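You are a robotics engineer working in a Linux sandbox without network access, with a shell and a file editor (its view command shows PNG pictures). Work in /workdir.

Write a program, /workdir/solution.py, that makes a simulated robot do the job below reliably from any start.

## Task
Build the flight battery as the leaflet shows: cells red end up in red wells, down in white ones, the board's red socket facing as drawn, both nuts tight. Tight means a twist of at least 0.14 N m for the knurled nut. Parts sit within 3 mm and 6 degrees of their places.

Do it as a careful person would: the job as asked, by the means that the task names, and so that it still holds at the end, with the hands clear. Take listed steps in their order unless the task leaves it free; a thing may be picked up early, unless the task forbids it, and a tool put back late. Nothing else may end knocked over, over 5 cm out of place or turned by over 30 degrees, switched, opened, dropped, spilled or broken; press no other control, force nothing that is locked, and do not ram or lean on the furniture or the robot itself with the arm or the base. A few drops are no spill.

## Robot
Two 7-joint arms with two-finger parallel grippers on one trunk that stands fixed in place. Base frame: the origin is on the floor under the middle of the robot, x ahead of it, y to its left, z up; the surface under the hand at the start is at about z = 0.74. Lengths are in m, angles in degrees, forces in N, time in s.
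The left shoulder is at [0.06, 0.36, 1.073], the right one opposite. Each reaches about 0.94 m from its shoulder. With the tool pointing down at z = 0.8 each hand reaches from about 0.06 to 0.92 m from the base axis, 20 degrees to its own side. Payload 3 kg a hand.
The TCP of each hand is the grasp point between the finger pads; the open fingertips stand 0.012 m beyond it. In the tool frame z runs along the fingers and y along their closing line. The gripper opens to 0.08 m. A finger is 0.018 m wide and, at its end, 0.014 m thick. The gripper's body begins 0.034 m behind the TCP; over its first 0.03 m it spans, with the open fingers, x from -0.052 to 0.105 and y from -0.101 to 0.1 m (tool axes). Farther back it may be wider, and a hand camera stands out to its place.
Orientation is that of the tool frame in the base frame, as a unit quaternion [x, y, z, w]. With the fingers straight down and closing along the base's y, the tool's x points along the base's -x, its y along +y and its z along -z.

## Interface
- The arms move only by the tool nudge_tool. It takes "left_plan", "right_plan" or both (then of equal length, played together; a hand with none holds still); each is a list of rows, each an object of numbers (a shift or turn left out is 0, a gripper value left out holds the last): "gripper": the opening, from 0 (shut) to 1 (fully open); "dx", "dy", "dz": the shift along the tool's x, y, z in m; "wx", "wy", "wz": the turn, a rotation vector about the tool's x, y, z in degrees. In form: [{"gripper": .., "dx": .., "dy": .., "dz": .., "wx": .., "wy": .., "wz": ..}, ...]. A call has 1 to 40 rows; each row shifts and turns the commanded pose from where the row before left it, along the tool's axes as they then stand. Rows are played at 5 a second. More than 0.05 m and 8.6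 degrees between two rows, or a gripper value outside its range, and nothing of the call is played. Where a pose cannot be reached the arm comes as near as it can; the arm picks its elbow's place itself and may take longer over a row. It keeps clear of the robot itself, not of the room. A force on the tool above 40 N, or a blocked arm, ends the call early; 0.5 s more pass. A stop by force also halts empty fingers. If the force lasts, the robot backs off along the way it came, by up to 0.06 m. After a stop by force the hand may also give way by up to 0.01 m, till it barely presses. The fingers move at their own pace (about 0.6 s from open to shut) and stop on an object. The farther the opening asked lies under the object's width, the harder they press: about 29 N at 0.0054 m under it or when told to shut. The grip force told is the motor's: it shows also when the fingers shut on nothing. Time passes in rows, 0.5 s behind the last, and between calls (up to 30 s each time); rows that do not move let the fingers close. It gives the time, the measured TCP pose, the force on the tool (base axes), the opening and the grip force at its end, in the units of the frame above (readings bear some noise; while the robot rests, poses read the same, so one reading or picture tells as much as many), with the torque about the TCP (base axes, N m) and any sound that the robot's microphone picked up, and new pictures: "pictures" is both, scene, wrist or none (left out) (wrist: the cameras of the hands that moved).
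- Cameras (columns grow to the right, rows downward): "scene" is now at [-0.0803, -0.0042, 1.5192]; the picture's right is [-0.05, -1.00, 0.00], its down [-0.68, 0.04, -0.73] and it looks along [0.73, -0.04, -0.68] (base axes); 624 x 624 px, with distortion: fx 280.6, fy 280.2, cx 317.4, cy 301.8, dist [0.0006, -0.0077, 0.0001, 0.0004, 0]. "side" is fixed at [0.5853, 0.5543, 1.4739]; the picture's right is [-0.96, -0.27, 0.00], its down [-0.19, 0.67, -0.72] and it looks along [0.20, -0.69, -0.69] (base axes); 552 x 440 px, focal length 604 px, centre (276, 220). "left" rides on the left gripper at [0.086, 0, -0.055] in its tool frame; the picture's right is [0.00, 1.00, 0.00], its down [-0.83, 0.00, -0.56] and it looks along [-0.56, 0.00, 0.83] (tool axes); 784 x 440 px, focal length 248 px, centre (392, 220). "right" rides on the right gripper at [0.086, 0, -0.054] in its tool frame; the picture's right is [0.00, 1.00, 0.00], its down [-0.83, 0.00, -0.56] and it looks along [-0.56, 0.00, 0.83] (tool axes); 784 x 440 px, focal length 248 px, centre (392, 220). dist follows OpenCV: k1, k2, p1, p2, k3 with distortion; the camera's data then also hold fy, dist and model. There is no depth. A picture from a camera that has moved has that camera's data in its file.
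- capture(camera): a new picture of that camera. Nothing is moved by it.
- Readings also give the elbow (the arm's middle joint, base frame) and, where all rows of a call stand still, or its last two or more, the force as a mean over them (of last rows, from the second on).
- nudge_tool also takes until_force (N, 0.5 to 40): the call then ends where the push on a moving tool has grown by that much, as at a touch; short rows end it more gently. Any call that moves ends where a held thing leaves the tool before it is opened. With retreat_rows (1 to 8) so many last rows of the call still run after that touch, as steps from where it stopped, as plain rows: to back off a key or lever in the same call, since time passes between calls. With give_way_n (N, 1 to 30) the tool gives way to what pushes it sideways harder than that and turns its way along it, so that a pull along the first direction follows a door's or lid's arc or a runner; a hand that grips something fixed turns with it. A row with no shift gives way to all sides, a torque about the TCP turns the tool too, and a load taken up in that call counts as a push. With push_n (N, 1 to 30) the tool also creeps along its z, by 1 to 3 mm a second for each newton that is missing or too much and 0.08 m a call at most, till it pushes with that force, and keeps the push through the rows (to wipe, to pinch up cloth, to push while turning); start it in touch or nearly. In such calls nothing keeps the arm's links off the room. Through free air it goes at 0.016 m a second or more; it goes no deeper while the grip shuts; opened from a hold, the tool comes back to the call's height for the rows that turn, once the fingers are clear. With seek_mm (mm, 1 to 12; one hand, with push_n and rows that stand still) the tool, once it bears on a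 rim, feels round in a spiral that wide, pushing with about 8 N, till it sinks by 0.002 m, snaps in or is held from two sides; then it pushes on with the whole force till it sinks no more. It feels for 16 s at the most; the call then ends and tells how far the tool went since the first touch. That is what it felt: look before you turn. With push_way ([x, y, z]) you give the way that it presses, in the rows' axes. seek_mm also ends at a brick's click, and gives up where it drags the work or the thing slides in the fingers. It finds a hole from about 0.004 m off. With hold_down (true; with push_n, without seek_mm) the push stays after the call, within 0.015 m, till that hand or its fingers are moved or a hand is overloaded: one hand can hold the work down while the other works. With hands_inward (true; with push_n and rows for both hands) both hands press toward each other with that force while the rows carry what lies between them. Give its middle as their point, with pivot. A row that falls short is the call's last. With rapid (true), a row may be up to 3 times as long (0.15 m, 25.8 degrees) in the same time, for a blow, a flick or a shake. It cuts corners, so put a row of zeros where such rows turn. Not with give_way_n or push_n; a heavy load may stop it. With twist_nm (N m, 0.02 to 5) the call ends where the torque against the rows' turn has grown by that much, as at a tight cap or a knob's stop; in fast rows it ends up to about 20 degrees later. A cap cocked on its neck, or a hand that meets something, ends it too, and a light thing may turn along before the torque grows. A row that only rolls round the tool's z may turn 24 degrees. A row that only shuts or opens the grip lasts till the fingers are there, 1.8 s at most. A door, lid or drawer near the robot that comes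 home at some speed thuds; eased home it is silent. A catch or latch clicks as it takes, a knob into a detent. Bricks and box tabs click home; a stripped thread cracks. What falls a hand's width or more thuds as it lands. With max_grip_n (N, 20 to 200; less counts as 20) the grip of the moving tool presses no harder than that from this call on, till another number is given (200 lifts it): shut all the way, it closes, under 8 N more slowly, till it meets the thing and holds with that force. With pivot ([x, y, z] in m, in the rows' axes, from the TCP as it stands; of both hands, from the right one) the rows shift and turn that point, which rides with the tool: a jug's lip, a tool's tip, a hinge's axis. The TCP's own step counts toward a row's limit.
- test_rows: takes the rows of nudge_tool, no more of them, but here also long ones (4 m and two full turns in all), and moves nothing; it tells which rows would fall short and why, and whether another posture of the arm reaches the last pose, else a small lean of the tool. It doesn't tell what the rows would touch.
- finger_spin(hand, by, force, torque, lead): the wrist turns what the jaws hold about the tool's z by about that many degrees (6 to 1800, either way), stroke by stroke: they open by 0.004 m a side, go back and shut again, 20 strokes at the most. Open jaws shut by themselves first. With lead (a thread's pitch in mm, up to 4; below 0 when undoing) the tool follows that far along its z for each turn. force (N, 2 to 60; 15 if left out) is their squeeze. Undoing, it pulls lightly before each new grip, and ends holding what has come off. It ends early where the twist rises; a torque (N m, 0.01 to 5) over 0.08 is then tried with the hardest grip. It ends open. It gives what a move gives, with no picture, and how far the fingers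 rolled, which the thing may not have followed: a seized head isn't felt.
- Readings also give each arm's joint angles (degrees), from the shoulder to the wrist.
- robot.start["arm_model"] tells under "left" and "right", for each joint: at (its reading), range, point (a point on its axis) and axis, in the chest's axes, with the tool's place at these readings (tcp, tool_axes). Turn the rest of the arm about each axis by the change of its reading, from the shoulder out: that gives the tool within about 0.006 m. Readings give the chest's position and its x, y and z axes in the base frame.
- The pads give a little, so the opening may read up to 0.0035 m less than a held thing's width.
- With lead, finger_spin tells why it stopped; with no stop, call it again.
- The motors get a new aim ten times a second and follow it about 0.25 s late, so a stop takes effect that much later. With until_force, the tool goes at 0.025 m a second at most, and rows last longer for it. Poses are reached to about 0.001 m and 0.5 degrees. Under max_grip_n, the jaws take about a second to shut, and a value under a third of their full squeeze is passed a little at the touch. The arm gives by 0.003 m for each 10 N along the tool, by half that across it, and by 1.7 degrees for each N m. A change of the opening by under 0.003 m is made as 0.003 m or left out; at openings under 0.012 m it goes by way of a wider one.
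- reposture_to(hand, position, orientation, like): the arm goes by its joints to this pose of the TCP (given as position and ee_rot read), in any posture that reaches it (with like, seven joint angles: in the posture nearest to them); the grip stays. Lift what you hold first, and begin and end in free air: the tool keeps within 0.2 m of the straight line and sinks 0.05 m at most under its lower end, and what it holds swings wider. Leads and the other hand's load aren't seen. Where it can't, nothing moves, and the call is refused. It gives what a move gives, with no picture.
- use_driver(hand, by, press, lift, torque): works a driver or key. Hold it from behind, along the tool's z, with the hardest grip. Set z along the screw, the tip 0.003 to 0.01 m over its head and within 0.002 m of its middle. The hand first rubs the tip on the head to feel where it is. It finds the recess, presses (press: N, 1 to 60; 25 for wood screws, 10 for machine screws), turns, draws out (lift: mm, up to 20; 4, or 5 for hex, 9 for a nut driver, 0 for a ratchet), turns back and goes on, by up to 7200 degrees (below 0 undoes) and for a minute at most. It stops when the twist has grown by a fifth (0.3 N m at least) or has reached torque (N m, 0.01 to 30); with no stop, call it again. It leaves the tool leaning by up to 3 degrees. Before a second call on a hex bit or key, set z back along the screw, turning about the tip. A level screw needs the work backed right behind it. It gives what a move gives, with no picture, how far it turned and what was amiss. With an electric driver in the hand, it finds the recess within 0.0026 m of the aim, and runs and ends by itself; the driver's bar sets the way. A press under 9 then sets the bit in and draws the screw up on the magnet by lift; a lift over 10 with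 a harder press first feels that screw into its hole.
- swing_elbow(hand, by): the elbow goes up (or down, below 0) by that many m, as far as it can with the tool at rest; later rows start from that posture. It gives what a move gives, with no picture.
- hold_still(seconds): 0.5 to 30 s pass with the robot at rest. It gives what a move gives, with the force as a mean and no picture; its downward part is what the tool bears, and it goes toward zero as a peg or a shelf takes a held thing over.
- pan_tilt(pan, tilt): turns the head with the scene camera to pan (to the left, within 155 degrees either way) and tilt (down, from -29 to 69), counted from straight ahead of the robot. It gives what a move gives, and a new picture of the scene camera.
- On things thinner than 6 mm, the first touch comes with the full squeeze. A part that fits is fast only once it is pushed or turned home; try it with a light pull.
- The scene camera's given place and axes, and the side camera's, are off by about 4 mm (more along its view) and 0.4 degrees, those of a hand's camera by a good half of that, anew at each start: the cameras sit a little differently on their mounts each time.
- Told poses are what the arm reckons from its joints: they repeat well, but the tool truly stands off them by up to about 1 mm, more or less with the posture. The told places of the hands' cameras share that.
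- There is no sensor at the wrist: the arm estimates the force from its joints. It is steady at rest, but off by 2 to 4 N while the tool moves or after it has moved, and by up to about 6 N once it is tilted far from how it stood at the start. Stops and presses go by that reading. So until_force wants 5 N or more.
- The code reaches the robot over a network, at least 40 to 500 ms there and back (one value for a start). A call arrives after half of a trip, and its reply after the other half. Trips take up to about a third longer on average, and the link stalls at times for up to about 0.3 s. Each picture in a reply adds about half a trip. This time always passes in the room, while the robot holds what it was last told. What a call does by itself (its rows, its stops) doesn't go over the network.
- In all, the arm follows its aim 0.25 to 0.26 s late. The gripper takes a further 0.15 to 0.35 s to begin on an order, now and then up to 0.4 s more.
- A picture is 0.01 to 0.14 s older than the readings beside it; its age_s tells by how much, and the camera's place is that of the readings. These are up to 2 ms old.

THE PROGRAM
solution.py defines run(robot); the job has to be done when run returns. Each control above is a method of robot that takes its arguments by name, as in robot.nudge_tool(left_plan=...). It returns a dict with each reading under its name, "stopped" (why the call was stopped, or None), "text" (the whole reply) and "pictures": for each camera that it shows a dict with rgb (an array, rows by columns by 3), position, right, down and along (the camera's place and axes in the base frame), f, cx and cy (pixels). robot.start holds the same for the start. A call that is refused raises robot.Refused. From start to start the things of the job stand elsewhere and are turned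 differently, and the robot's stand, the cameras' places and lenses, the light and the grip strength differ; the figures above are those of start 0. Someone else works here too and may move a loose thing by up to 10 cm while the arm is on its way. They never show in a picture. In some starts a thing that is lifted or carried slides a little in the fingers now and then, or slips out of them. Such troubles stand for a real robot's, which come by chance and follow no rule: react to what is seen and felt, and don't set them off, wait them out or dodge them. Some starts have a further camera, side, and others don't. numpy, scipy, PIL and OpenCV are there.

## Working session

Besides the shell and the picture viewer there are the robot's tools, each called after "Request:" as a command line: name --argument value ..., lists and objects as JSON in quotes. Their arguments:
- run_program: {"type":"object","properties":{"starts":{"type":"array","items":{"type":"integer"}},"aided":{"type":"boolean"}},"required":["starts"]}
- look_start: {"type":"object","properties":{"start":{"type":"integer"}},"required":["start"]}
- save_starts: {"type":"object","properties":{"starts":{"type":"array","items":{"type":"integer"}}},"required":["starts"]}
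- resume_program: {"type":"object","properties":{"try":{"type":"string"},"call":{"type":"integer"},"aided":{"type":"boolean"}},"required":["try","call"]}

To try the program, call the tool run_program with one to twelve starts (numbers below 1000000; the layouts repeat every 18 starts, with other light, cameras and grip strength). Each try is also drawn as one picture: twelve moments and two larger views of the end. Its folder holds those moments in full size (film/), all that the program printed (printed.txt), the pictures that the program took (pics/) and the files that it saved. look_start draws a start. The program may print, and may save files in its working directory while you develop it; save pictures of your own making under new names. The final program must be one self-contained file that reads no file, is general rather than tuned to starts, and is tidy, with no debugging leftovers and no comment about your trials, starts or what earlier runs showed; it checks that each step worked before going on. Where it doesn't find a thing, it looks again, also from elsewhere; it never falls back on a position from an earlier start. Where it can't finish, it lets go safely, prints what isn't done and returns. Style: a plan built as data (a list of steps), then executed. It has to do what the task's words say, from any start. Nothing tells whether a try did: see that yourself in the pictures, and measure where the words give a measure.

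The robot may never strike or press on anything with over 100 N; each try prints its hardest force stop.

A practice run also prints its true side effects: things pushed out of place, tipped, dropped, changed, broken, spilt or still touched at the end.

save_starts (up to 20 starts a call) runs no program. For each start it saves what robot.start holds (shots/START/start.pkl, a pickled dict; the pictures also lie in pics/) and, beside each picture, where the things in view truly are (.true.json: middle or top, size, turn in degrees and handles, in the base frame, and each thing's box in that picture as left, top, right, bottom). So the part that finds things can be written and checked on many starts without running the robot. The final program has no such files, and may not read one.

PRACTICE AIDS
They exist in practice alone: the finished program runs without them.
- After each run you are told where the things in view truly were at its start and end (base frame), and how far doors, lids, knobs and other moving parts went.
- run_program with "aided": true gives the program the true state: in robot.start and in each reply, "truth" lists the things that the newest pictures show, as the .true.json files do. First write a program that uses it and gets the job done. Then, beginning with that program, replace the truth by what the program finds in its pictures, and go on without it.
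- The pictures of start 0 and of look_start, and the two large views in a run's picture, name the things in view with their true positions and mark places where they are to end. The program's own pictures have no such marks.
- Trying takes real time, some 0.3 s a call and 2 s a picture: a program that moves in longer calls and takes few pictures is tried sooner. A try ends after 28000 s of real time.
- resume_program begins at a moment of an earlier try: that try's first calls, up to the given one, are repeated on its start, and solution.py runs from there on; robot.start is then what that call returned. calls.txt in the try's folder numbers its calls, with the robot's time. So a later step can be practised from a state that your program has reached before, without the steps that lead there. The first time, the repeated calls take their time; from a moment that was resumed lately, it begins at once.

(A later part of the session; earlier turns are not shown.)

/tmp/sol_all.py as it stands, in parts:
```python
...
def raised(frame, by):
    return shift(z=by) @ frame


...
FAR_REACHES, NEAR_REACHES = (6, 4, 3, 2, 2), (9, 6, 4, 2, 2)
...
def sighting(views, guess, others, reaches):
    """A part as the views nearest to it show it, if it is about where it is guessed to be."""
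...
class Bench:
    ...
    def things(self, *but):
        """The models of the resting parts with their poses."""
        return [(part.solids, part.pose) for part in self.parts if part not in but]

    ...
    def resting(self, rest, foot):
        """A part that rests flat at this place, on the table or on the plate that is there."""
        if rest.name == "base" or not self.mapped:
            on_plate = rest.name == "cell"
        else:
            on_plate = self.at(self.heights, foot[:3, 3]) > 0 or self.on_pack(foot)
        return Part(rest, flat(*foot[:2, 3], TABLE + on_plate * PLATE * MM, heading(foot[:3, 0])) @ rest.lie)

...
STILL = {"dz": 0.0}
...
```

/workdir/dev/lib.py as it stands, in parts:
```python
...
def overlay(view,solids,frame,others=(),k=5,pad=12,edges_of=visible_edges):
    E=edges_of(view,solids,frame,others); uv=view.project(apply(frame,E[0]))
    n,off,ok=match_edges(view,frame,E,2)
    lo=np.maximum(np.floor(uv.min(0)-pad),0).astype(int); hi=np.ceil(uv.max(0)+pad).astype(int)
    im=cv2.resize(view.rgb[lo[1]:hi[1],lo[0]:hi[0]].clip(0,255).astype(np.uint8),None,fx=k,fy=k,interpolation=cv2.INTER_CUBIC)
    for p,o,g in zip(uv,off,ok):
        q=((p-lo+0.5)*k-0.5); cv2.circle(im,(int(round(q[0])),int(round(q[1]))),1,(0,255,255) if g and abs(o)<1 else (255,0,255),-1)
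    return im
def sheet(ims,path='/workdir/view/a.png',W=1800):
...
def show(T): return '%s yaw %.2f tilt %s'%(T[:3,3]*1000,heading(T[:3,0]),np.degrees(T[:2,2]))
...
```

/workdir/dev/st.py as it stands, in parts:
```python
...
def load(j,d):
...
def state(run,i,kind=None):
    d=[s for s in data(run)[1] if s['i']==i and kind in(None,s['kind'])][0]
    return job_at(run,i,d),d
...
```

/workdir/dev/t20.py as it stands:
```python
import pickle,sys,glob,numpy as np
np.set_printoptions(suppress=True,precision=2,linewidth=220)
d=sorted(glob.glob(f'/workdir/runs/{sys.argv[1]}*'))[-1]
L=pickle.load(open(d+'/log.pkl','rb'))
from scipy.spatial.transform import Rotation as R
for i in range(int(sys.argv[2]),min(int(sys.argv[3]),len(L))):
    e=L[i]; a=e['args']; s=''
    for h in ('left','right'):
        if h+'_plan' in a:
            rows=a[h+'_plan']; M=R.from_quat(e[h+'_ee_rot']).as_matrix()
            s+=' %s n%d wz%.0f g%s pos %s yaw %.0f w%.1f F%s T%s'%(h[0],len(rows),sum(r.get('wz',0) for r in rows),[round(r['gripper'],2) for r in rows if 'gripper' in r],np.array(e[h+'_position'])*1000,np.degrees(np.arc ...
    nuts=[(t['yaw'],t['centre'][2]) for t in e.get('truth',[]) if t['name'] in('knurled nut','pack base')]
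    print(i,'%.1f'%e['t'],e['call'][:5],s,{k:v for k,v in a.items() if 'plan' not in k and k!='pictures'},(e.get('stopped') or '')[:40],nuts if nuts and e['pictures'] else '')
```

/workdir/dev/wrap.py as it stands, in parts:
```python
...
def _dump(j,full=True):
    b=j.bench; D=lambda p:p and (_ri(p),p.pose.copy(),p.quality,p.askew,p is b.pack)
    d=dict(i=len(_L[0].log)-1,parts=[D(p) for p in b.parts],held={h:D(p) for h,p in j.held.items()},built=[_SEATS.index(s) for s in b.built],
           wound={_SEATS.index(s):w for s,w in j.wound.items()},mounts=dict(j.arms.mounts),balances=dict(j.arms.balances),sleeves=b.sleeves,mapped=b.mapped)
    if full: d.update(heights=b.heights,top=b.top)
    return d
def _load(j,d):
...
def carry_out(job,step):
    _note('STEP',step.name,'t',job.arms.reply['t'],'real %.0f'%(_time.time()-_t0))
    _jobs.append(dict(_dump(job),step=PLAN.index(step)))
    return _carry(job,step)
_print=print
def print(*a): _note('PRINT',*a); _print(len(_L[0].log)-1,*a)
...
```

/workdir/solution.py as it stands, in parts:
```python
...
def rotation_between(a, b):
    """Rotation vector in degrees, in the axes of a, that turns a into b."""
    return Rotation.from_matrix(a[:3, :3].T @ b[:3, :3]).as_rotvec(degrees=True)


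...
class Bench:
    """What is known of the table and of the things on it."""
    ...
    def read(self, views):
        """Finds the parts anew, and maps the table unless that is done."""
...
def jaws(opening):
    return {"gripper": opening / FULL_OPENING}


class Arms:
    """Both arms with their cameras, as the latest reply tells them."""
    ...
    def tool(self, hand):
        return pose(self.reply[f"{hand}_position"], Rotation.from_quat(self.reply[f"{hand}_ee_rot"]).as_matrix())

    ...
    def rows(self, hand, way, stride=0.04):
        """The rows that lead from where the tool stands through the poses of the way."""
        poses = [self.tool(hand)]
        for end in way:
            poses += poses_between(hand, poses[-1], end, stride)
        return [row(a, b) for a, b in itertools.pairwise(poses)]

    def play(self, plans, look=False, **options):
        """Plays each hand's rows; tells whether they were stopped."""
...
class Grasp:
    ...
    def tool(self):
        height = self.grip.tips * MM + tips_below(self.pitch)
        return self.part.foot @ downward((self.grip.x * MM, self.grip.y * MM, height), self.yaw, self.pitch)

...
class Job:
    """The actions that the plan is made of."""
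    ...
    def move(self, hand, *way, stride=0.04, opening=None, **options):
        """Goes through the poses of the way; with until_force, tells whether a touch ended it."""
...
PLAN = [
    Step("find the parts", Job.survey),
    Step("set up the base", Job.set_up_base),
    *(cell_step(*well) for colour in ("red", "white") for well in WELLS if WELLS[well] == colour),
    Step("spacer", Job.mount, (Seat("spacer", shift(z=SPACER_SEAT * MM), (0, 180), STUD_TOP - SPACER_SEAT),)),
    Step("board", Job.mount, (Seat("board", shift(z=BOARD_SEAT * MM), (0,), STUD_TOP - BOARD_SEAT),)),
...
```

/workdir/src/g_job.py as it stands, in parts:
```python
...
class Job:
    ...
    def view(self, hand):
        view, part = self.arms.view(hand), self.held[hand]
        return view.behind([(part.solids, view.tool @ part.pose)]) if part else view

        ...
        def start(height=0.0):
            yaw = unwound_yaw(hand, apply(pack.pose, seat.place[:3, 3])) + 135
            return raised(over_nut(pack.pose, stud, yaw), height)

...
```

```bash
cd /workdir; grep -l finger_spin runs/*/calls.txt; for f in $(grep -l finger_spin runs/*/calls.txt); do echo $f; grep finger_spin $f | cut -c1-200 | head -8; tail -n 12 $(dirname $f)/printed.txt | cut -c1-260; done 2>/dev/null | head -90
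```

```text
runs/009_start12/calls.txt
runs/011_start12/calls.txt
runs/012_start12/calls.txt
runs/013_start12/calls.txt
runs/014_start12/calls.txt
runs/009_start12/calls.txt
91 249.0 s finger_spin
93 300.0 s finger_spin
95 350.1 s finger_spin
97 410.6 s finger_spin
[0.04, 0.999, -0.002, -0.007]
[{'name': 'knurled nut', 'centre': [0.599, -0.093, 0.821], 'size': [0.019, 0.02, 0.013], 'yaw': -166.0, 'tilt': 0, 'foot_top_z': [0.815, 0.828]}, {'name': 'knurled nut', 'centre': [0.674, -0.291, 0.746], 'size': [0.019, 0.02, 0.013], 'yaw': 126.0, 'tilt': 0, '
spin r [0.5976, -0.0945, 0.8288] F [1.0, 0.9, -0.6] T [-0.24, 0.0, 0.06] w 0.0296 0.2 None 350.1
   | fingers rolled: 720.0
   | strokes: 6
[0.044, 0.999, -0.009, -0.004]
[{'name': 'knurled nut', 'centre': [0.598, -0.095, 0.82], 'size': [0.019, 0.02, 0.013], 'yaw': -167.0, 'tilt': 0, 'foot_top_z': [0.813, 0.826]}, {'name': 'knurled nut', 'centre': [0.674, -0.291, 0.746], 'size': [0.019, 0.02, 0.013], 'yaw': 126.0, 'tilt': 0, 'f
spin r [0.596, -0.0953, 0.8292] F [1.4, 1.8, 1.3] T [-0.23, 0.2, -0.03] w 0.0302 0.0 None 410.6
   | fingers rolled: 720.0
   | strokes: 7
[-0.46, 0.888, -0.009, -0.007]
[{'name': 'knurled nut', 'centre': [0.596, -0.097, 0.818], 'size': [0.019, 0.02, 0.013], 'yaw': -135.0, 'tilt': 0, 'foot_top_z': [0.812, 0.825]}, {'name': 'knurled nut', 'centre': [0.674, -0.291, 0.746], 'size': [0.019, 0.02, 0.013], 'yaw': 126.0, 'tilt': 0, '
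runs/011_start12/calls.txt
156 360.9 s finger_spin
161 406.9 s finger_spin
163 446.9 s finger_spin
165 487.0 s finger_spin
167 515.4 s finger_spin
   | fingers rolled: 540.0
   | strokes: 5
      pack [0.604, -0.044, 0.78] -94 0 [0.74, 0.82] | cont [0.604, -0.044, 0.82] -94 0 [0.811, 0.828] | knur [0.601, -0.092, 0.821] 4 0 [0.814, 0.827] | knur [0.607, 0.004, 0.82] 13 0 [0.814, 0.827]
spin r [0.598, -0.0934, 0.8284] F [0.2, 1.4, -1.4] T [-0.35, -0.17, -0.09] w 0.0307 0.0 None 487.0
   | fingers rolled: 540.0
   | strokes: 5
      pack [0.603, -0.046, 0.78] -96 0 [0.74, 0.82] | cont [0.603, -0.046, 0.82] -96 1 [0.811, 0.829] | knur [0.598, -0.094, 0.82] -162 0 [0.813, 0.826] | knur [0.608, 0.002, 0.82] 11 0 [0.814, 0.827]
spin r [0.5963, -0.0942, 0.83] F [0.9, 1.7, -0.4] T [-0.08, -0.04, 0.06] w 0.0299 0.0 the twist at the wrist rose to the torque asked for 515.4
   | fingers rolled: 153.0
   | strokes: 4
   | stopped: the twist at the wrist rose to the torque asked for
      pack [0.624, -0.055, 0.78] -125 0 [0.74, 0.82] | cont [0.624, -0.055, 0.82] -125 1 [0.811, 0.829] | knur [0.596, -0.094, 0.82] 144 0 [0.813, 0.826] | knur [0.652, -0.015, 0.82] -19 0 [0.814, 0.827]
runs/012_start12/calls.txt
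156 360.9 s finger_spin
161 406.9 s finger_spin
163 446.9 s finger_spin
165 487.0 s finger_spin
167 515.4 s finger_spin
67.2 0.31 [-2.5, 2.3, 0.8] [-1.4, 2.4, -0.8] None None []
60.7 0.06 [0.8, 1.4, 0.5] [-1.5, 2.4, -0.8] 129.0 None []
54.8 0.04 [-0.8, 2.8, 0.7] [-1.4, 1.9, -1.0] None None []
48.9 -0.09 [-5.9, 1.5, 2.8] [-2.2, 3.0, -0.9] None None []
42.7 -0.07 [-0.5, 1.1, -0.7] [-3.4, 2.5, -0.9] 130.0 None []
37.2 0.01 [-0.2, 2.2, -0.1] [-3.5, 2.3, -0.6] None None []
31.1 0.38 [-0.5, 2.7, -1.3] [-2.9, 1.7, -0.8] None None []
25.0 0.12 [0.4, 2.3, 0.1] [-2.8, 1.9, -0.7] 127.0 None []
grip r [0.596, -0.0939, 0.8292] F [0.8, 1.7, -0.1] T [-0.1, 0.03, 0.03] w 0.0281 0.0 None 581.4
      pack [0.623, -0.055, 0.78] -125 0 [0.74, 0.82] | cont [0.624, -0.056, 0.82] -125 1 [0.811, 0.829] | knur [0.596, -0.094, 0.82] 127 0 [0.813, 0.826] | knur [0.651, -0.016, 0.82] -19 0 [0.814, 0.827]
turn -60 r [0.5955, -0.0941, 0.8291] F [2.3, 1.5, 0.6] T [-0.03, 0.09, -0.02] w 0.0281 0.1 None 582.9
      yaw 85.2
runs/013_start12/calls.txt
156 360.9 s finger_spin
161 406.9 s finger_spin
163 446.9 s finger_spin
165 487.0 s finger_spin
167 515.4 s finger_spin
260 659.8 s finger_spin
262 666.7 s finger_spin
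      yaw 24.8
grip r [0.596, -0.0942, 0.8271] F [-0.5, 0.5, 0.3] T [-0.28, -0.31, -0.11] w 0.0281 0.2 None 650.7
>> 0.8268 20 drop 0.05 (124.0, -125.0)
 err [ 0.   0.  -0.4] [ 0.    0.   -0.08] r [0.596, -0.0942, 0.8271] F [1.7, 0.4, -0.6] T [-0.07, -0.07, 0.22] w 0.0281 0.1 None 653.6
spin r [0.595, -0.0946, 0.8278] F [0.8, 1.3, 1.0] T [-0.3, -0.18, 0.06] w 0.0307 0.0 None 659.8
   | fingers rolled: 25.0
   | strokes: 1
>> (122.0, -126.0) 29.79608998412611
spin r [0.5949, -0.0936, 0.8278] F [0.0, 1.2, -1.4] T [-0.03, -0.29, 0.07] w 0.0302 0.0 None 666.7
   | fingers rolled: 25.0
   | strokes: 1
>> (122.0, -126.0) 4.9303543785448705
runs/014_start12/calls.txt
156 360.9 s finger_spin
161 406.9 s finger_spin
163 446.9 s finger_spin
165 487.0 s finger_spin
167 515.4 s finger_spin
260 659.8 s finger_spin
262 666.7 s finger_spin
0.3 free 48(0.01 0.6) 48(0.05 0.6) 47(0.00 1.8) 48(-0.02 1.2) 48(-0.02 0.5) 48(0.01 0.3)
0.3 grip *9(0.09 0.5) *5(-0.09 0.5) *8(0.05 0.2) 47(0.23 0.6) *24(-0.06 0.2) *7(0.02 1.3)
(132.0, -124.0)
0.35 free 48(0.00 0.2) 48(0.00 0.2) 48(0.07 0.9) 48(0.00 0.4) 48(0.00 0.4) 47(0.01 0.0)
0.35 grip 48(0.14 0.0) *8(-0.03 0.4) 47(0.09 0.7) 48(0.11 0.7) *9(-0.03 0.4) 47(0.06 0.6)
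(128.0, -126.0)
0.4 free 48(0.00 0.2) 48(-0.02 1.1) 48(0.00 0.4) 48(0.01 0.6) 48(0.00 0.3) 48(0.01 0.2)
0.4 grip *11(-0.02 0.3) *11(-0.03 0.8) 47(0.13 0.5) 48(0.11 0.6) 47(0.05 0.2) 48(0.03 0.6)
(126.0, -126.0)
```

```bash
cd /workdir/dev; cat > resume.py <<'EOF'
"""resume.py RUN CALL exp.py : builds solution.py that loads the job's state at that call and runs experiment(job)"""
import sys,glob,pickle,zlib,base64
run,call,exp=sys.argv[1],int(sys.argv[2]),sys.argv[3]
d=sorted(glob.glob(f'/workdir/runs/{run}'))[-1]
J=pickle.loads(zlib.decompress(open(d+'/jobs.pkl','rb').read())); S=pickle.load(open(d+'/states.pkl','rb'))
full=dict([x for x in J if x['i']<=call][-1]); later=[s for s in S if full['i']<s['i']<=call]
if later: full.update(later[-1])
print('state of call',full['i'],'step',full['step'])
src=''.join(open(f).read() for f in sorted(glob.glob('/workdir/src/[a-z]_*.py')))+open('wrap.py').read()
src+='\n_STATE=_pk.loads(_zl.decompress(_b64.b64decode(%r)))\n'%base64.b64encode(zlib.compress(pickle.dumps(full)))
src+='''
def _run(robot):
    job=Job.__new__(Job); job.arms=Arms.__new__(Arms); job.arms.robot=robot; job.arms.reply=robot.start
    job.bench=Bench(); job.tried=[]; _load(job,_STATE); _jobs.append(dict(_dump(job),step=_STATE['step']))
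    experiment(job)
def steps(job,*numbers):
    for n in numbers:
        if not carry_out(job,PLAN[n]): print('FAILED',PLAN[n].name); return False
    return True
'''+open(exp).read()
open('/workdir/solution.py','w').write(src)
EOF
cat > e1.py <<'EOF'
def experiment(job):
    h='left'; A=job.arms; start=A.tool(h)
    def stroke(deg,n,back,**o):
        st=A.play({h:[{'wz':deg/n}]*n},**o); went=rotation_between(start,A.tool(h))[2]; T=A.reply[h+'_wrist_torque'][2]
        if back: job.move(h,start)
        A.play({h:[jaws(0.028)]+A.rows(h,[start])+[jaws(0)]})
        return '%s%.0f(%.2f)'%('*'*st,went,T)
    configs=[(64,3,0.25),(48,6,0.25),(48,6,0.3),(24,8,0.2),(24,8,0.25)]
    for deg,n,tw in configs: _print('free',deg,n,tw,*[stroke(deg,n,True,twist_nm=tw) for _ in range(10)])
    for _ in range(12): stroke(64,3,False)
    for deg,n,tw in configs: _print('tight',deg,n,tw,*[stroke(deg,n,False,twist_nm=tw) for _ in range(10)])
EOF
python3 t20.py 022_start12 184 192 | cut -c1-170
```

```text
184 499.9 nudge  l n1 wz0 g[] pos [ 640.4  459.1 1070.8] yaw -0 w30.4 F[0.1, 0.0, -0.8] T[0.0, -0.2, -0.14] {}  
185 503.6 nudge  l n15 wz57 g[0.43] pos [599.8   0.1 864.4] yaw -57 w34.3 F[-1.0, 0.9, -1.9] T[-0.07, -0.31, -0.14] {}  [(-90.0, 0.78), (146.0, 0.82), (81.0, 0.82)]
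186 504.9 nudge  l n1 wz1 g[] pos [599.5   0.8 862.7] yaw -58 w34.3 F[-0.2, 0.5, -0.7] T[0.01, -0.12, 0.04] {}  
187 507.1 nudge  l n7 wz-0 g[] pos [600.1   0.6 827.7] yaw -58 w34.3 F[-1.8, 2.4, -0.6] T[-0.05, -0.39, -0.05] {'until_force': 9.0}  
188 508.4 nudge  l n1 wz0 g[0.0] pos [599.6   0.3 827.7] yaw -58 w19.0 F[-2.2, 0.0, -1.3] T[-0.14, -0.14, -0.05] {'max_grip_n': 30}  
189 509.8 nudge  l n3 wz64 g[] pos [599.8   0.3 827.6] yaw -122 w18.7 F[-1.8, 2.1, -0.6] T[-0.11, -0.2, -0.09] {}  
190 511.4 nudge  l n1 wz0 g[0.35] pos [599.7   0.5 828.6] yaw -122 w27.8 F[-0.3, 0.1, -1.4] T[0.02, -0.03, -0.14] {}  
191 514.0 nudge  l n9 wz-64 g[] pos [600.    1.2 827.3] yaw -58 w27.8 F[-0.7, 0.5, -1.2] T[0.13, -0.35, -0.02] {}  
```

```bash
cd /workdir/dev; python3 resume.py 022_start12 188 e1.py
```

```text
state of call 185 step 12
```

Request:
resume_program --try "022_start12" --call 188 --aided true

```text
start 12: the program ran to its end; ended at 1155 s after 274 calls; force stops 0; side effects: pack nut1 is still touched; pack nut2 is still touched; picture: runs/023_start12/film.png
truly, at the start (base frame, m): pack base middle [0.603, -0.043, 0.78], turned -93.0 degrees; flight cell middle [0.663, 0.146, 0.776], turned -66.0 degrees; flight cell middle [0.679, 0.107, 0.776], turned -16.0 degrees; flight cell middle [0.701, 0.163, 0.776], turned 34.0 degrees; flight cell middle [0.718, 0.124, 0.776], turned 84.0 degrees; flight cell middle [0.739, 0.18, 0.776], turned 134.0 degrees; flight cell middle [0.756, 0.141, 0.776], turned -176.0 degrees; cell spacer middle [0.842, -0.338, 0.746], turned -89.0 degrees; contact board middle [0.782, -0.087, 0.748], turned -81.0 degrees; knurled nut middle [0.589, -0.287, 0.746], turned -150.0 degrees; knurled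 nut middle [0.674, -0.291, 0.746], turned 126.0 degrees; cell holder middle [0.709, 0.144, 0.748], turned -66.0 degrees
truly, at the end (base frame, m): pack base middle [0.596, -0.042, 0.78], turned -92.0 degrees; flight cell middle [0.579, -0.017, 0.777], turned -145.0 degrees; flight cell middle [0.614, -0.019, 0.777], turned -48.0 degrees; flight cell middle [0.577, -0.065, 0.777], turned -42.0 degrees; flight cell middle [0.613, -0.043, 0.777], turned 9.0 degrees; flight cell middle [0.578, -0.041, 0.777], turned 99.0 degrees; flight cell middle [0.612, -0.067, 0.777], turned -153.0 degrees; cell spacer middle [0.596, -0.042, 0.806], turned -92.0 degrees; contact board middle [0.596, -0.042, 0.82], turned -92.0 degrees; knurled nut middle [0.598, 0.006, 0.82], turned 91.0 degrees; knurled nut middle [0.594, -0.09, 0.82], turned 73.0 degrees; cell holder middle [0.709, 0.144, 0.748], turned -66.0 degrees; flight battery leaflet middle [1.017, -0.064, 0.873], turned -93.0 degrees
free 64 3 0.25 64(-0.09) 64(-0.05) *49(-0.27) 64(0.08) 64(0.00) 64(0.16) 64(-0.07) 64(-0.08) 64(-0.10) 64(-0.20)
free 48 6 0.25 48(0.05) 48(0.12) 48(-0.09) 48(0.03) 48(-0.12) 48(-0.02) 48(-0.03) 48(-0.13) 48(-0.16) *25(-0.10)
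free 48 6 0.3 48(-0.01) 48(-0.14) 48(0.06) 48(0.00) 48(0.03) 48(-0.13) 48(0.01) 48(-0.15) 48(-0.09) 48(-0.01)
free 24 8 0.2 *5(0.09) 24(0.05) 24(0.14) 24(-0.15) 24(0.18) 24(-0.04) 24(-0.07) 24(0.00) 24(-0.05) *11(0.13)
free 24 8 0.25 24(-0.02) 24(-0.13) 24(-0.01) *22(-0.04) 24(0.02) 24(0.02) 23(0.08) 24(0.12) 24(-0.11) 24(-0.07)
tight 64 3 0.25 *38(0.15) 64(-0.02) 64(-0.06) 64(-0.08) 64(-0.05) 64(-0.11) 64(0.01) *34(-0.06) 65(-0.10) 64(-0.05)
tight 48 6 0.25 *3(0.11) 48(-0.03) 48(0.23) 48(0.14) 48(0.11) 48(0.15) *3(0.17) 48(0.01) 48(0.13) *5(0.06)
tight 48 6 0.3 48(0.23) *4(0.16) 48(0.34) *5(0.10) *45(-0.02) *7(0.02) *46(-0.06) 48(0.14) *45(0.06) 48(0.21)
tight 24 8 0.2 *5(0.06) *10(0.11) *8(-0.04) *7(-0.02) *9(0.08) *9(0.08) *7(0.09) *11(0.00) *15(-0.06) 24(0.08)
tight 24 8 0.25 *17(-0.02) 23(0.20) *16(-0.02) 23(0.19) *13(0.01) *14(-0.01) *23(-0.08) *14(-0.16) 24(0.09) *15(-0.20)
```

```bash
cd /workdir/dev; python3 t20.py 022_start2 220 225 | cut -c1-170; cat > e2.py <<'EOF'
def experiment(job):
    h='right'; A=job.arms; start=A.tool(h)
    def ang():
        T=A.reply['truth']; n=min([t for t in T if t['name']=='knurled nut'],key=lambda t:np.linalg.norm(np.array(t['centre'])-start[:3,3]))
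        return n['yaw']-[t for t in T if t['name']=='pack base'][0]['yaw']
    def stroke(deg,n,back=False,**o):
        a=ang(); st=A.play({h:[{'wz':deg/n}]*n+[STILL]*2},**o); T=A.reply[h+'_wrist_torque'][2]; b=ang()
        if back: job.move(h,start)
        A.play({h:[jaws(0.028)]+A.rows(h,[start])+[jaws(0)]})
        return (a-b+40)%360-40,T
    def report(name,R): _print(name,'N',A.reply[h+'_grasp_force'],'angle',ang(),'turned',[int(a) for a,_ in R],'T %.3f +- %.3f'%(np.mean([t for _,t in R]),np.std([t for _,t in R])/len(R)**.5))
    A.play({h:[jaws(0.028),jaws(0)]},max_grip_n=22)
    report('free',[stroke(24,6,True) for _ in range(16)])
    report('run',[stroke(64,3) for _ in range(12)])
    for g in (22,30,200):
        A.play({h:[jaws(0.028),jaws(0)]},max_grip_n=g)
        report('grip %d fast'%g,[stroke(64,3) for _ in range(6)])
        report('grip %d slow'%g,[stroke(24,6) for _ in range(16)])
        A.play({h:[jaws(0.028)]+A.rows(h,[raised(start,0.005)])+[jaws(0)]}); z0=A.tool(h)[2,3]; out=[]
        for k in range(14):
            if A.play({h:[{'dz':0.0015+(A.tool(h)[2,3]-(z0-0.0015*k))}]+[STILL]*3}): out.append('STOP'); break
            out.append('%.1f:%.0f'%((z0-A.tool(h)[2,3])*1000,A.reply[h+'_contact_force'][2]))
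            if z0-A.tool(h)[2,3]>0.0055+0.0003*A.reply[h+'_contact_force'][2]: break
        _print('push',*out)
        A.play({h:[jaws(0.028)]+A.rows(h,[start])+[jaws(0)]})
EOF
python3 resume.py 022_start2 223 e2.py
```

```text
220 589.4 nudge  r n18 wz-126 g[0.43] pos [642.4 -49.1 863.5] yaw 126 w34.4 F[0.0, -1.4, 0.8] T[0.23, -0.13, -0.04] {}  [(94.0, 0.78), (-155.0, 0.82), (-99.0, 0.82)]
221 591.5 nudge  r n1 wz0 g[] pos [645.9 -51.4 863.2] yaw 126 w34.4 F[0.2, -0.5, 0.8] T[0.41, -0.06, -0.09] {}  
222 593.9 nudge  r n8 wz0 g[] pos [645.2 -50.3 827.8] yaw 126 w34.4 F[0.0, -0.2, 1.8] T[0.32, 0.19, -0.2] {'until_force': 9.0}  
223 596.1 nudge  r n1 wz0 g[0.0] pos [645.1 -50.4 827.9] yaw 126 w19.0 F[0.5, -0.8, 1.5] T[0.34, 0.07, -0.21] {'max_grip_n': 30}  
224 597.5 nudge  r n3 wz64 g[] pos [645.  -50.4 827.8] yaw 62 w19.0 F[-0.8, -2.0, 1.1] T[0.11, 0.04, -0.07] {}  
state of call 220 step 12
```

Request:
resume_program --try "022_start2" --call 223 --aided true

```text
start 2: the program ran to its end; ended at 1226 s after 229 calls; force stops 3, the hardest at 49 N; side effects: pack nut1 is still touched; pack nut2 is still touched; picture: runs/024_start2/film.png
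truly, at the start (base frame, m): pack base middle [0.631, -0.037, 0.78], turned 138.0 degrees; flight cell middle [0.752, 0.135, 0.776], turned -69.0 degrees; flight cell middle [0.767, 0.095, 0.776], turned -19.0 degrees; flight cell middle [0.791, 0.15, 0.776], turned 31.0 degrees; flight cell middle [0.806, 0.111, 0.776], turned 81.0 degrees; flight cell middle [0.83, 0.165, 0.776], turned 131.0 degrees; flight cell middle [0.846, 0.126, 0.776], turned -179.0 degrees; cell spacer middle [0.797, -0.016, 0.746], turned -96.0 degrees; contact board middle [0.737, -0.311, 0.748], turned 10.0 degrees; knurled nut middle [0.631, -0.238, 0.746], turned -96.0 degrees; knurled nut middle [0.579, -0.236, 0.746], turned -33.0 degrees; cell holder middle [0.799, 0.13, 0.748], turned -69.0 degrees; receiver middle [0.72, -0.525, 0.767], turned -90.0 degrees; card holder middle [0.72, -0.525, 0.747], turned -90.0 degrees
truly, at the end (base frame, m): pack base middle [0.642, -0.002, 0.78], turned 93.0 degrees; flight cell middle [0.661, -0.025, 0.777], turned -32.0 degrees; flight cell middle [0.66, -0.001, 0.777], turned -46.0 degrees; flight cell middle [0.659, 0.022, 0.777], turned -29.0 degrees; flight cell middle [0.625, -0.003, 0.777], turned 12.0 degrees; flight cell middle [0.627, -0.027, 0.777], turned 75.0 degrees; flight cell middle [0.624, 0.021, 0.777], turned -89.0 degrees; cell spacer middle [0.643, -0.003, 0.806], turned -86.0 degrees; contact board middle [0.642, -0.003, 0.82], turned 93.0 degrees; knurled nut middle [0.64, 0.046, 0.82], turned -140.0 degrees; knurled nut middle [0.645, -0.05, 0.82], turned -172.0 degrees; cell holder middle [0.799, 0.13, 0.748], turned -69.0 degrees; flight battery leaflet middle [1.013, -0.019, 0.873], turned -94.0 degrees
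free N 19.6 angle -203.0 turned [24, 24, 25, 24, 24, 24, 24, 24, 24, 24, 24, 24, 24, 25, 24, 24] T -0.123 +- 0.017
run N 18.9 angle -214.0 turned [63, 65, 65, 63, 59, 34, 8, 6, 4, 2, 1, 1] T -0.087 +- 0.034
grip 22 fast N 18.2 angle -221.0 turned [2, 1, 2, 2, 1, 1] T -0.085 +- 0.021
grip 22 slow N 19.8 angle -228.0 turned [1, 0, 1, 1, 0, 1, 0, 0, 1, 0, -1, 1, 0, 0, 0, 0] T -0.072 +- 0.031
push 0.0:2 0.0:8 0.4:17 0.5:26 STOP
grip 30 fast N 24.5 angle -234.0 turned [3, 1, 0, 1, 1, 0] T -0.108 +- 0.022
grip 30 slow N 24.2 angle -245.0 turned [1, 1, 1, 1, 0, 1, 1, 1, 1, 1, 1, 1, 1, 0, 1, 1] T -0.052 +- 0.029
push 0.0:4 0.0:10 0.1:17 0.2:28 STOP
grip 200 fast N 41.2 angle -257.0 turned [5, 3, 3, 2, 2, 2] T 0.062 +- 0.040
grip 200 slow N 41.0 angle -265.0 turned [1, 1, 1, 0, 0, 0, 0, 0, 1, 0, 1, 0, 0, 1, 0, 1] T -0.073 +- 0.031
push 0.0:1 0.0:6 0.0:16 0.9:25 STOP
```

```bash
cd /workdir/dev; python3 - <<'EOF'
import pickle,glob,numpy as np
for r in ('022_start12','022_start2'):
    L=pickle.load(open(f'/workdir/runs/{r}/log.pkl','rb'))
    for h in ('left','right'):
        print(r,h,[(i,e[h+'_grasp_force']) for i,e in enumerate(L) if e['args'].get(h+'_plan')==[{'gripper':0.0}]][5:32])
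for d in sorted(glob.glob('/workdir/runs/0[12][09]_*')):
    try: L=pickle.load(open(d+'/log.pkl','rb'))
    except: continue
    print(d.split('/')[-1],[np.median([e[h+'_grasp_force'] for e in L if e[h+'_grasp_force']>5]) for h in ('left','right')])
EOF
```

```text
022_start12 left [(65, 22.7), (120, 23.0), (123, 22.7), (126, 23.6), (129, 22.8), (132, 23.1), (135, 23.3), (138, 22.8), (188, 23.1), (192, 23.1), (196, 22.7), (200, 23.0), (204, 23.4), (208, 23.1), (212, 22.3), (216, 23.0), (220, 22.9), (224, 23.0), (228, 23.7), (232, 22.8), (236, 22.9), (240, 22.9), (244, 23.0), (248, 22.6), (252, 23.3), (256, 23.1), (260, 23.1)]
022_start12 right [(158, 23.0), (161, 23.1), (164, 22.9), (167, 23.2), (170, 23.5), (173, 22.9), (176, 23.0), (183, 22.4), (276, 23.7), (280, 23.0), (284, 23.3), (288, 22.8), (292, 22.8), (296, 23.0), (300, 23.1), (304, 22.8), (308, 23.3), (312, 23.1), (316, 23.1), (320, 23.7), (324, 23.1), (328, 23.3), (332, 22.9), (336, 23.2), (340, 22.9), (344, 22.9), (348, 22.9)]
022_start2 left [(77, 40.6), (193, 40.5), (196, 41.0), (199, 40.7), (202, 41.0), (205, 41.7), (208, 40.9), (211, 40.9), (218, 24.6), (348, 24.3), (352, 27.8), (356, 24.3), (360, 24.7), (364, 23.8), (368, 24.1), (372, 24.3), (376, 24.7), (380, 24.2), (384, 24.1), (388, 24.7), (392, 23.5), (396, 24.2), (400, 27.7), (404, 24.0), (408, 24.3), (412, 23.8), (416, 24.7)]
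022_start2 right [(143, 41.1), (155, 41.2), (158, 41.0), (161, 40.9), (164, 40.9), (167, 41.0), (170, 40.5), (173, 40.7), (180, 40.8), (223, 24.2), (227, 24.1), (231, 24.3), (235, 27.5), (239, 27.3), (243, 23.6), (247, 24.0), (251, 23.6), (255, 24.5), (259, 24.1), (263, 24.4), (267, 24.6), (271, 24.5), (275, 24.8), (279, 24.4), (283, 27.7), (287, 24.4), (291, 24.2)]
019_start1 [np.float64(26.0), np.float64(26.0)]
019_start2 [np.float64(22.5), np.float64(24.3)]
019_start3 [np.float64(24.0), np.float64(23.95)]
019_start4 [np.float64(27.0), np.float64(27.0)]
020_start10 [np.float64(27.0), np.float64(26.9)]
020_start11 [np.float64(21.3), np.float64(21.7)]
020_start13 [np.float64(21.7), np.float64(23.0)]
020_start14 [np.float64(23.4), np.float64(22.9)]
020_start15 [np.float64(22.6), np.float64(23.0)]
020_start16 [np.float64(25.0), np.float64(25.0)]
020_start17 [np.float64(22.0), np.float64(22.0)]
020_start5 [np.float64(26.2), np.float64(25.9)]
020_start6 [np.float64(21.5), np.float64(21.9)]
020_start7 [np.float64(22.5), np.float64(22.3)]
020_start8 [np.float64(22.8), np.float64(23.8)]
020_start9 [np.float64(25.0), np.float64(23.8)]
```

```bash
cd /workdir/dev; python3 - <<'EOF'
from st import *
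ims=[]
for run,i in (('022_start2',156),('022_start2',186),('022_start2',340),('022_start2',133)):
    j,d=state(run,i,'locate'); v=j.view(d['hand']); b=j.bench
    s=sighting([v],b.resting(b.pack.rest,b.pack.pose),b.things(b.pack),NEAR_REACHES); print(i,s.quality,show(s.pose),[t['centre'] for t in j.arms.reply['truth'] if t['name']=='pack base'])
    ims.append(overlay(v,b.pack.solids,s.pose,b.things(b.pack),k=3,pad=15))
sheet(ims,W=1800)
EOF
```

```text
156 0.5625 [633.71  -1.5  740.56] yaw 91.64 tilt [-0. -0.] [[0.632, -0.002, 0.78]]
186 0.6153846153846154 [641.87  -6.8  740.44] yaw 94.72 tilt [-0.  0.] [[0.641, -0.007, 0.78]]
340 0.5491452991452992 [641.83  -4.87 740.1 ] yaw 94.12 tilt [0. 0.] [[0.641, -0.002, 0.78]]
133 0.7127659574468085 [632.79   0.64 740.23] yaw 90.06 tilt [-0. -0.] [[0.631, 0.0, 0.78]]
```

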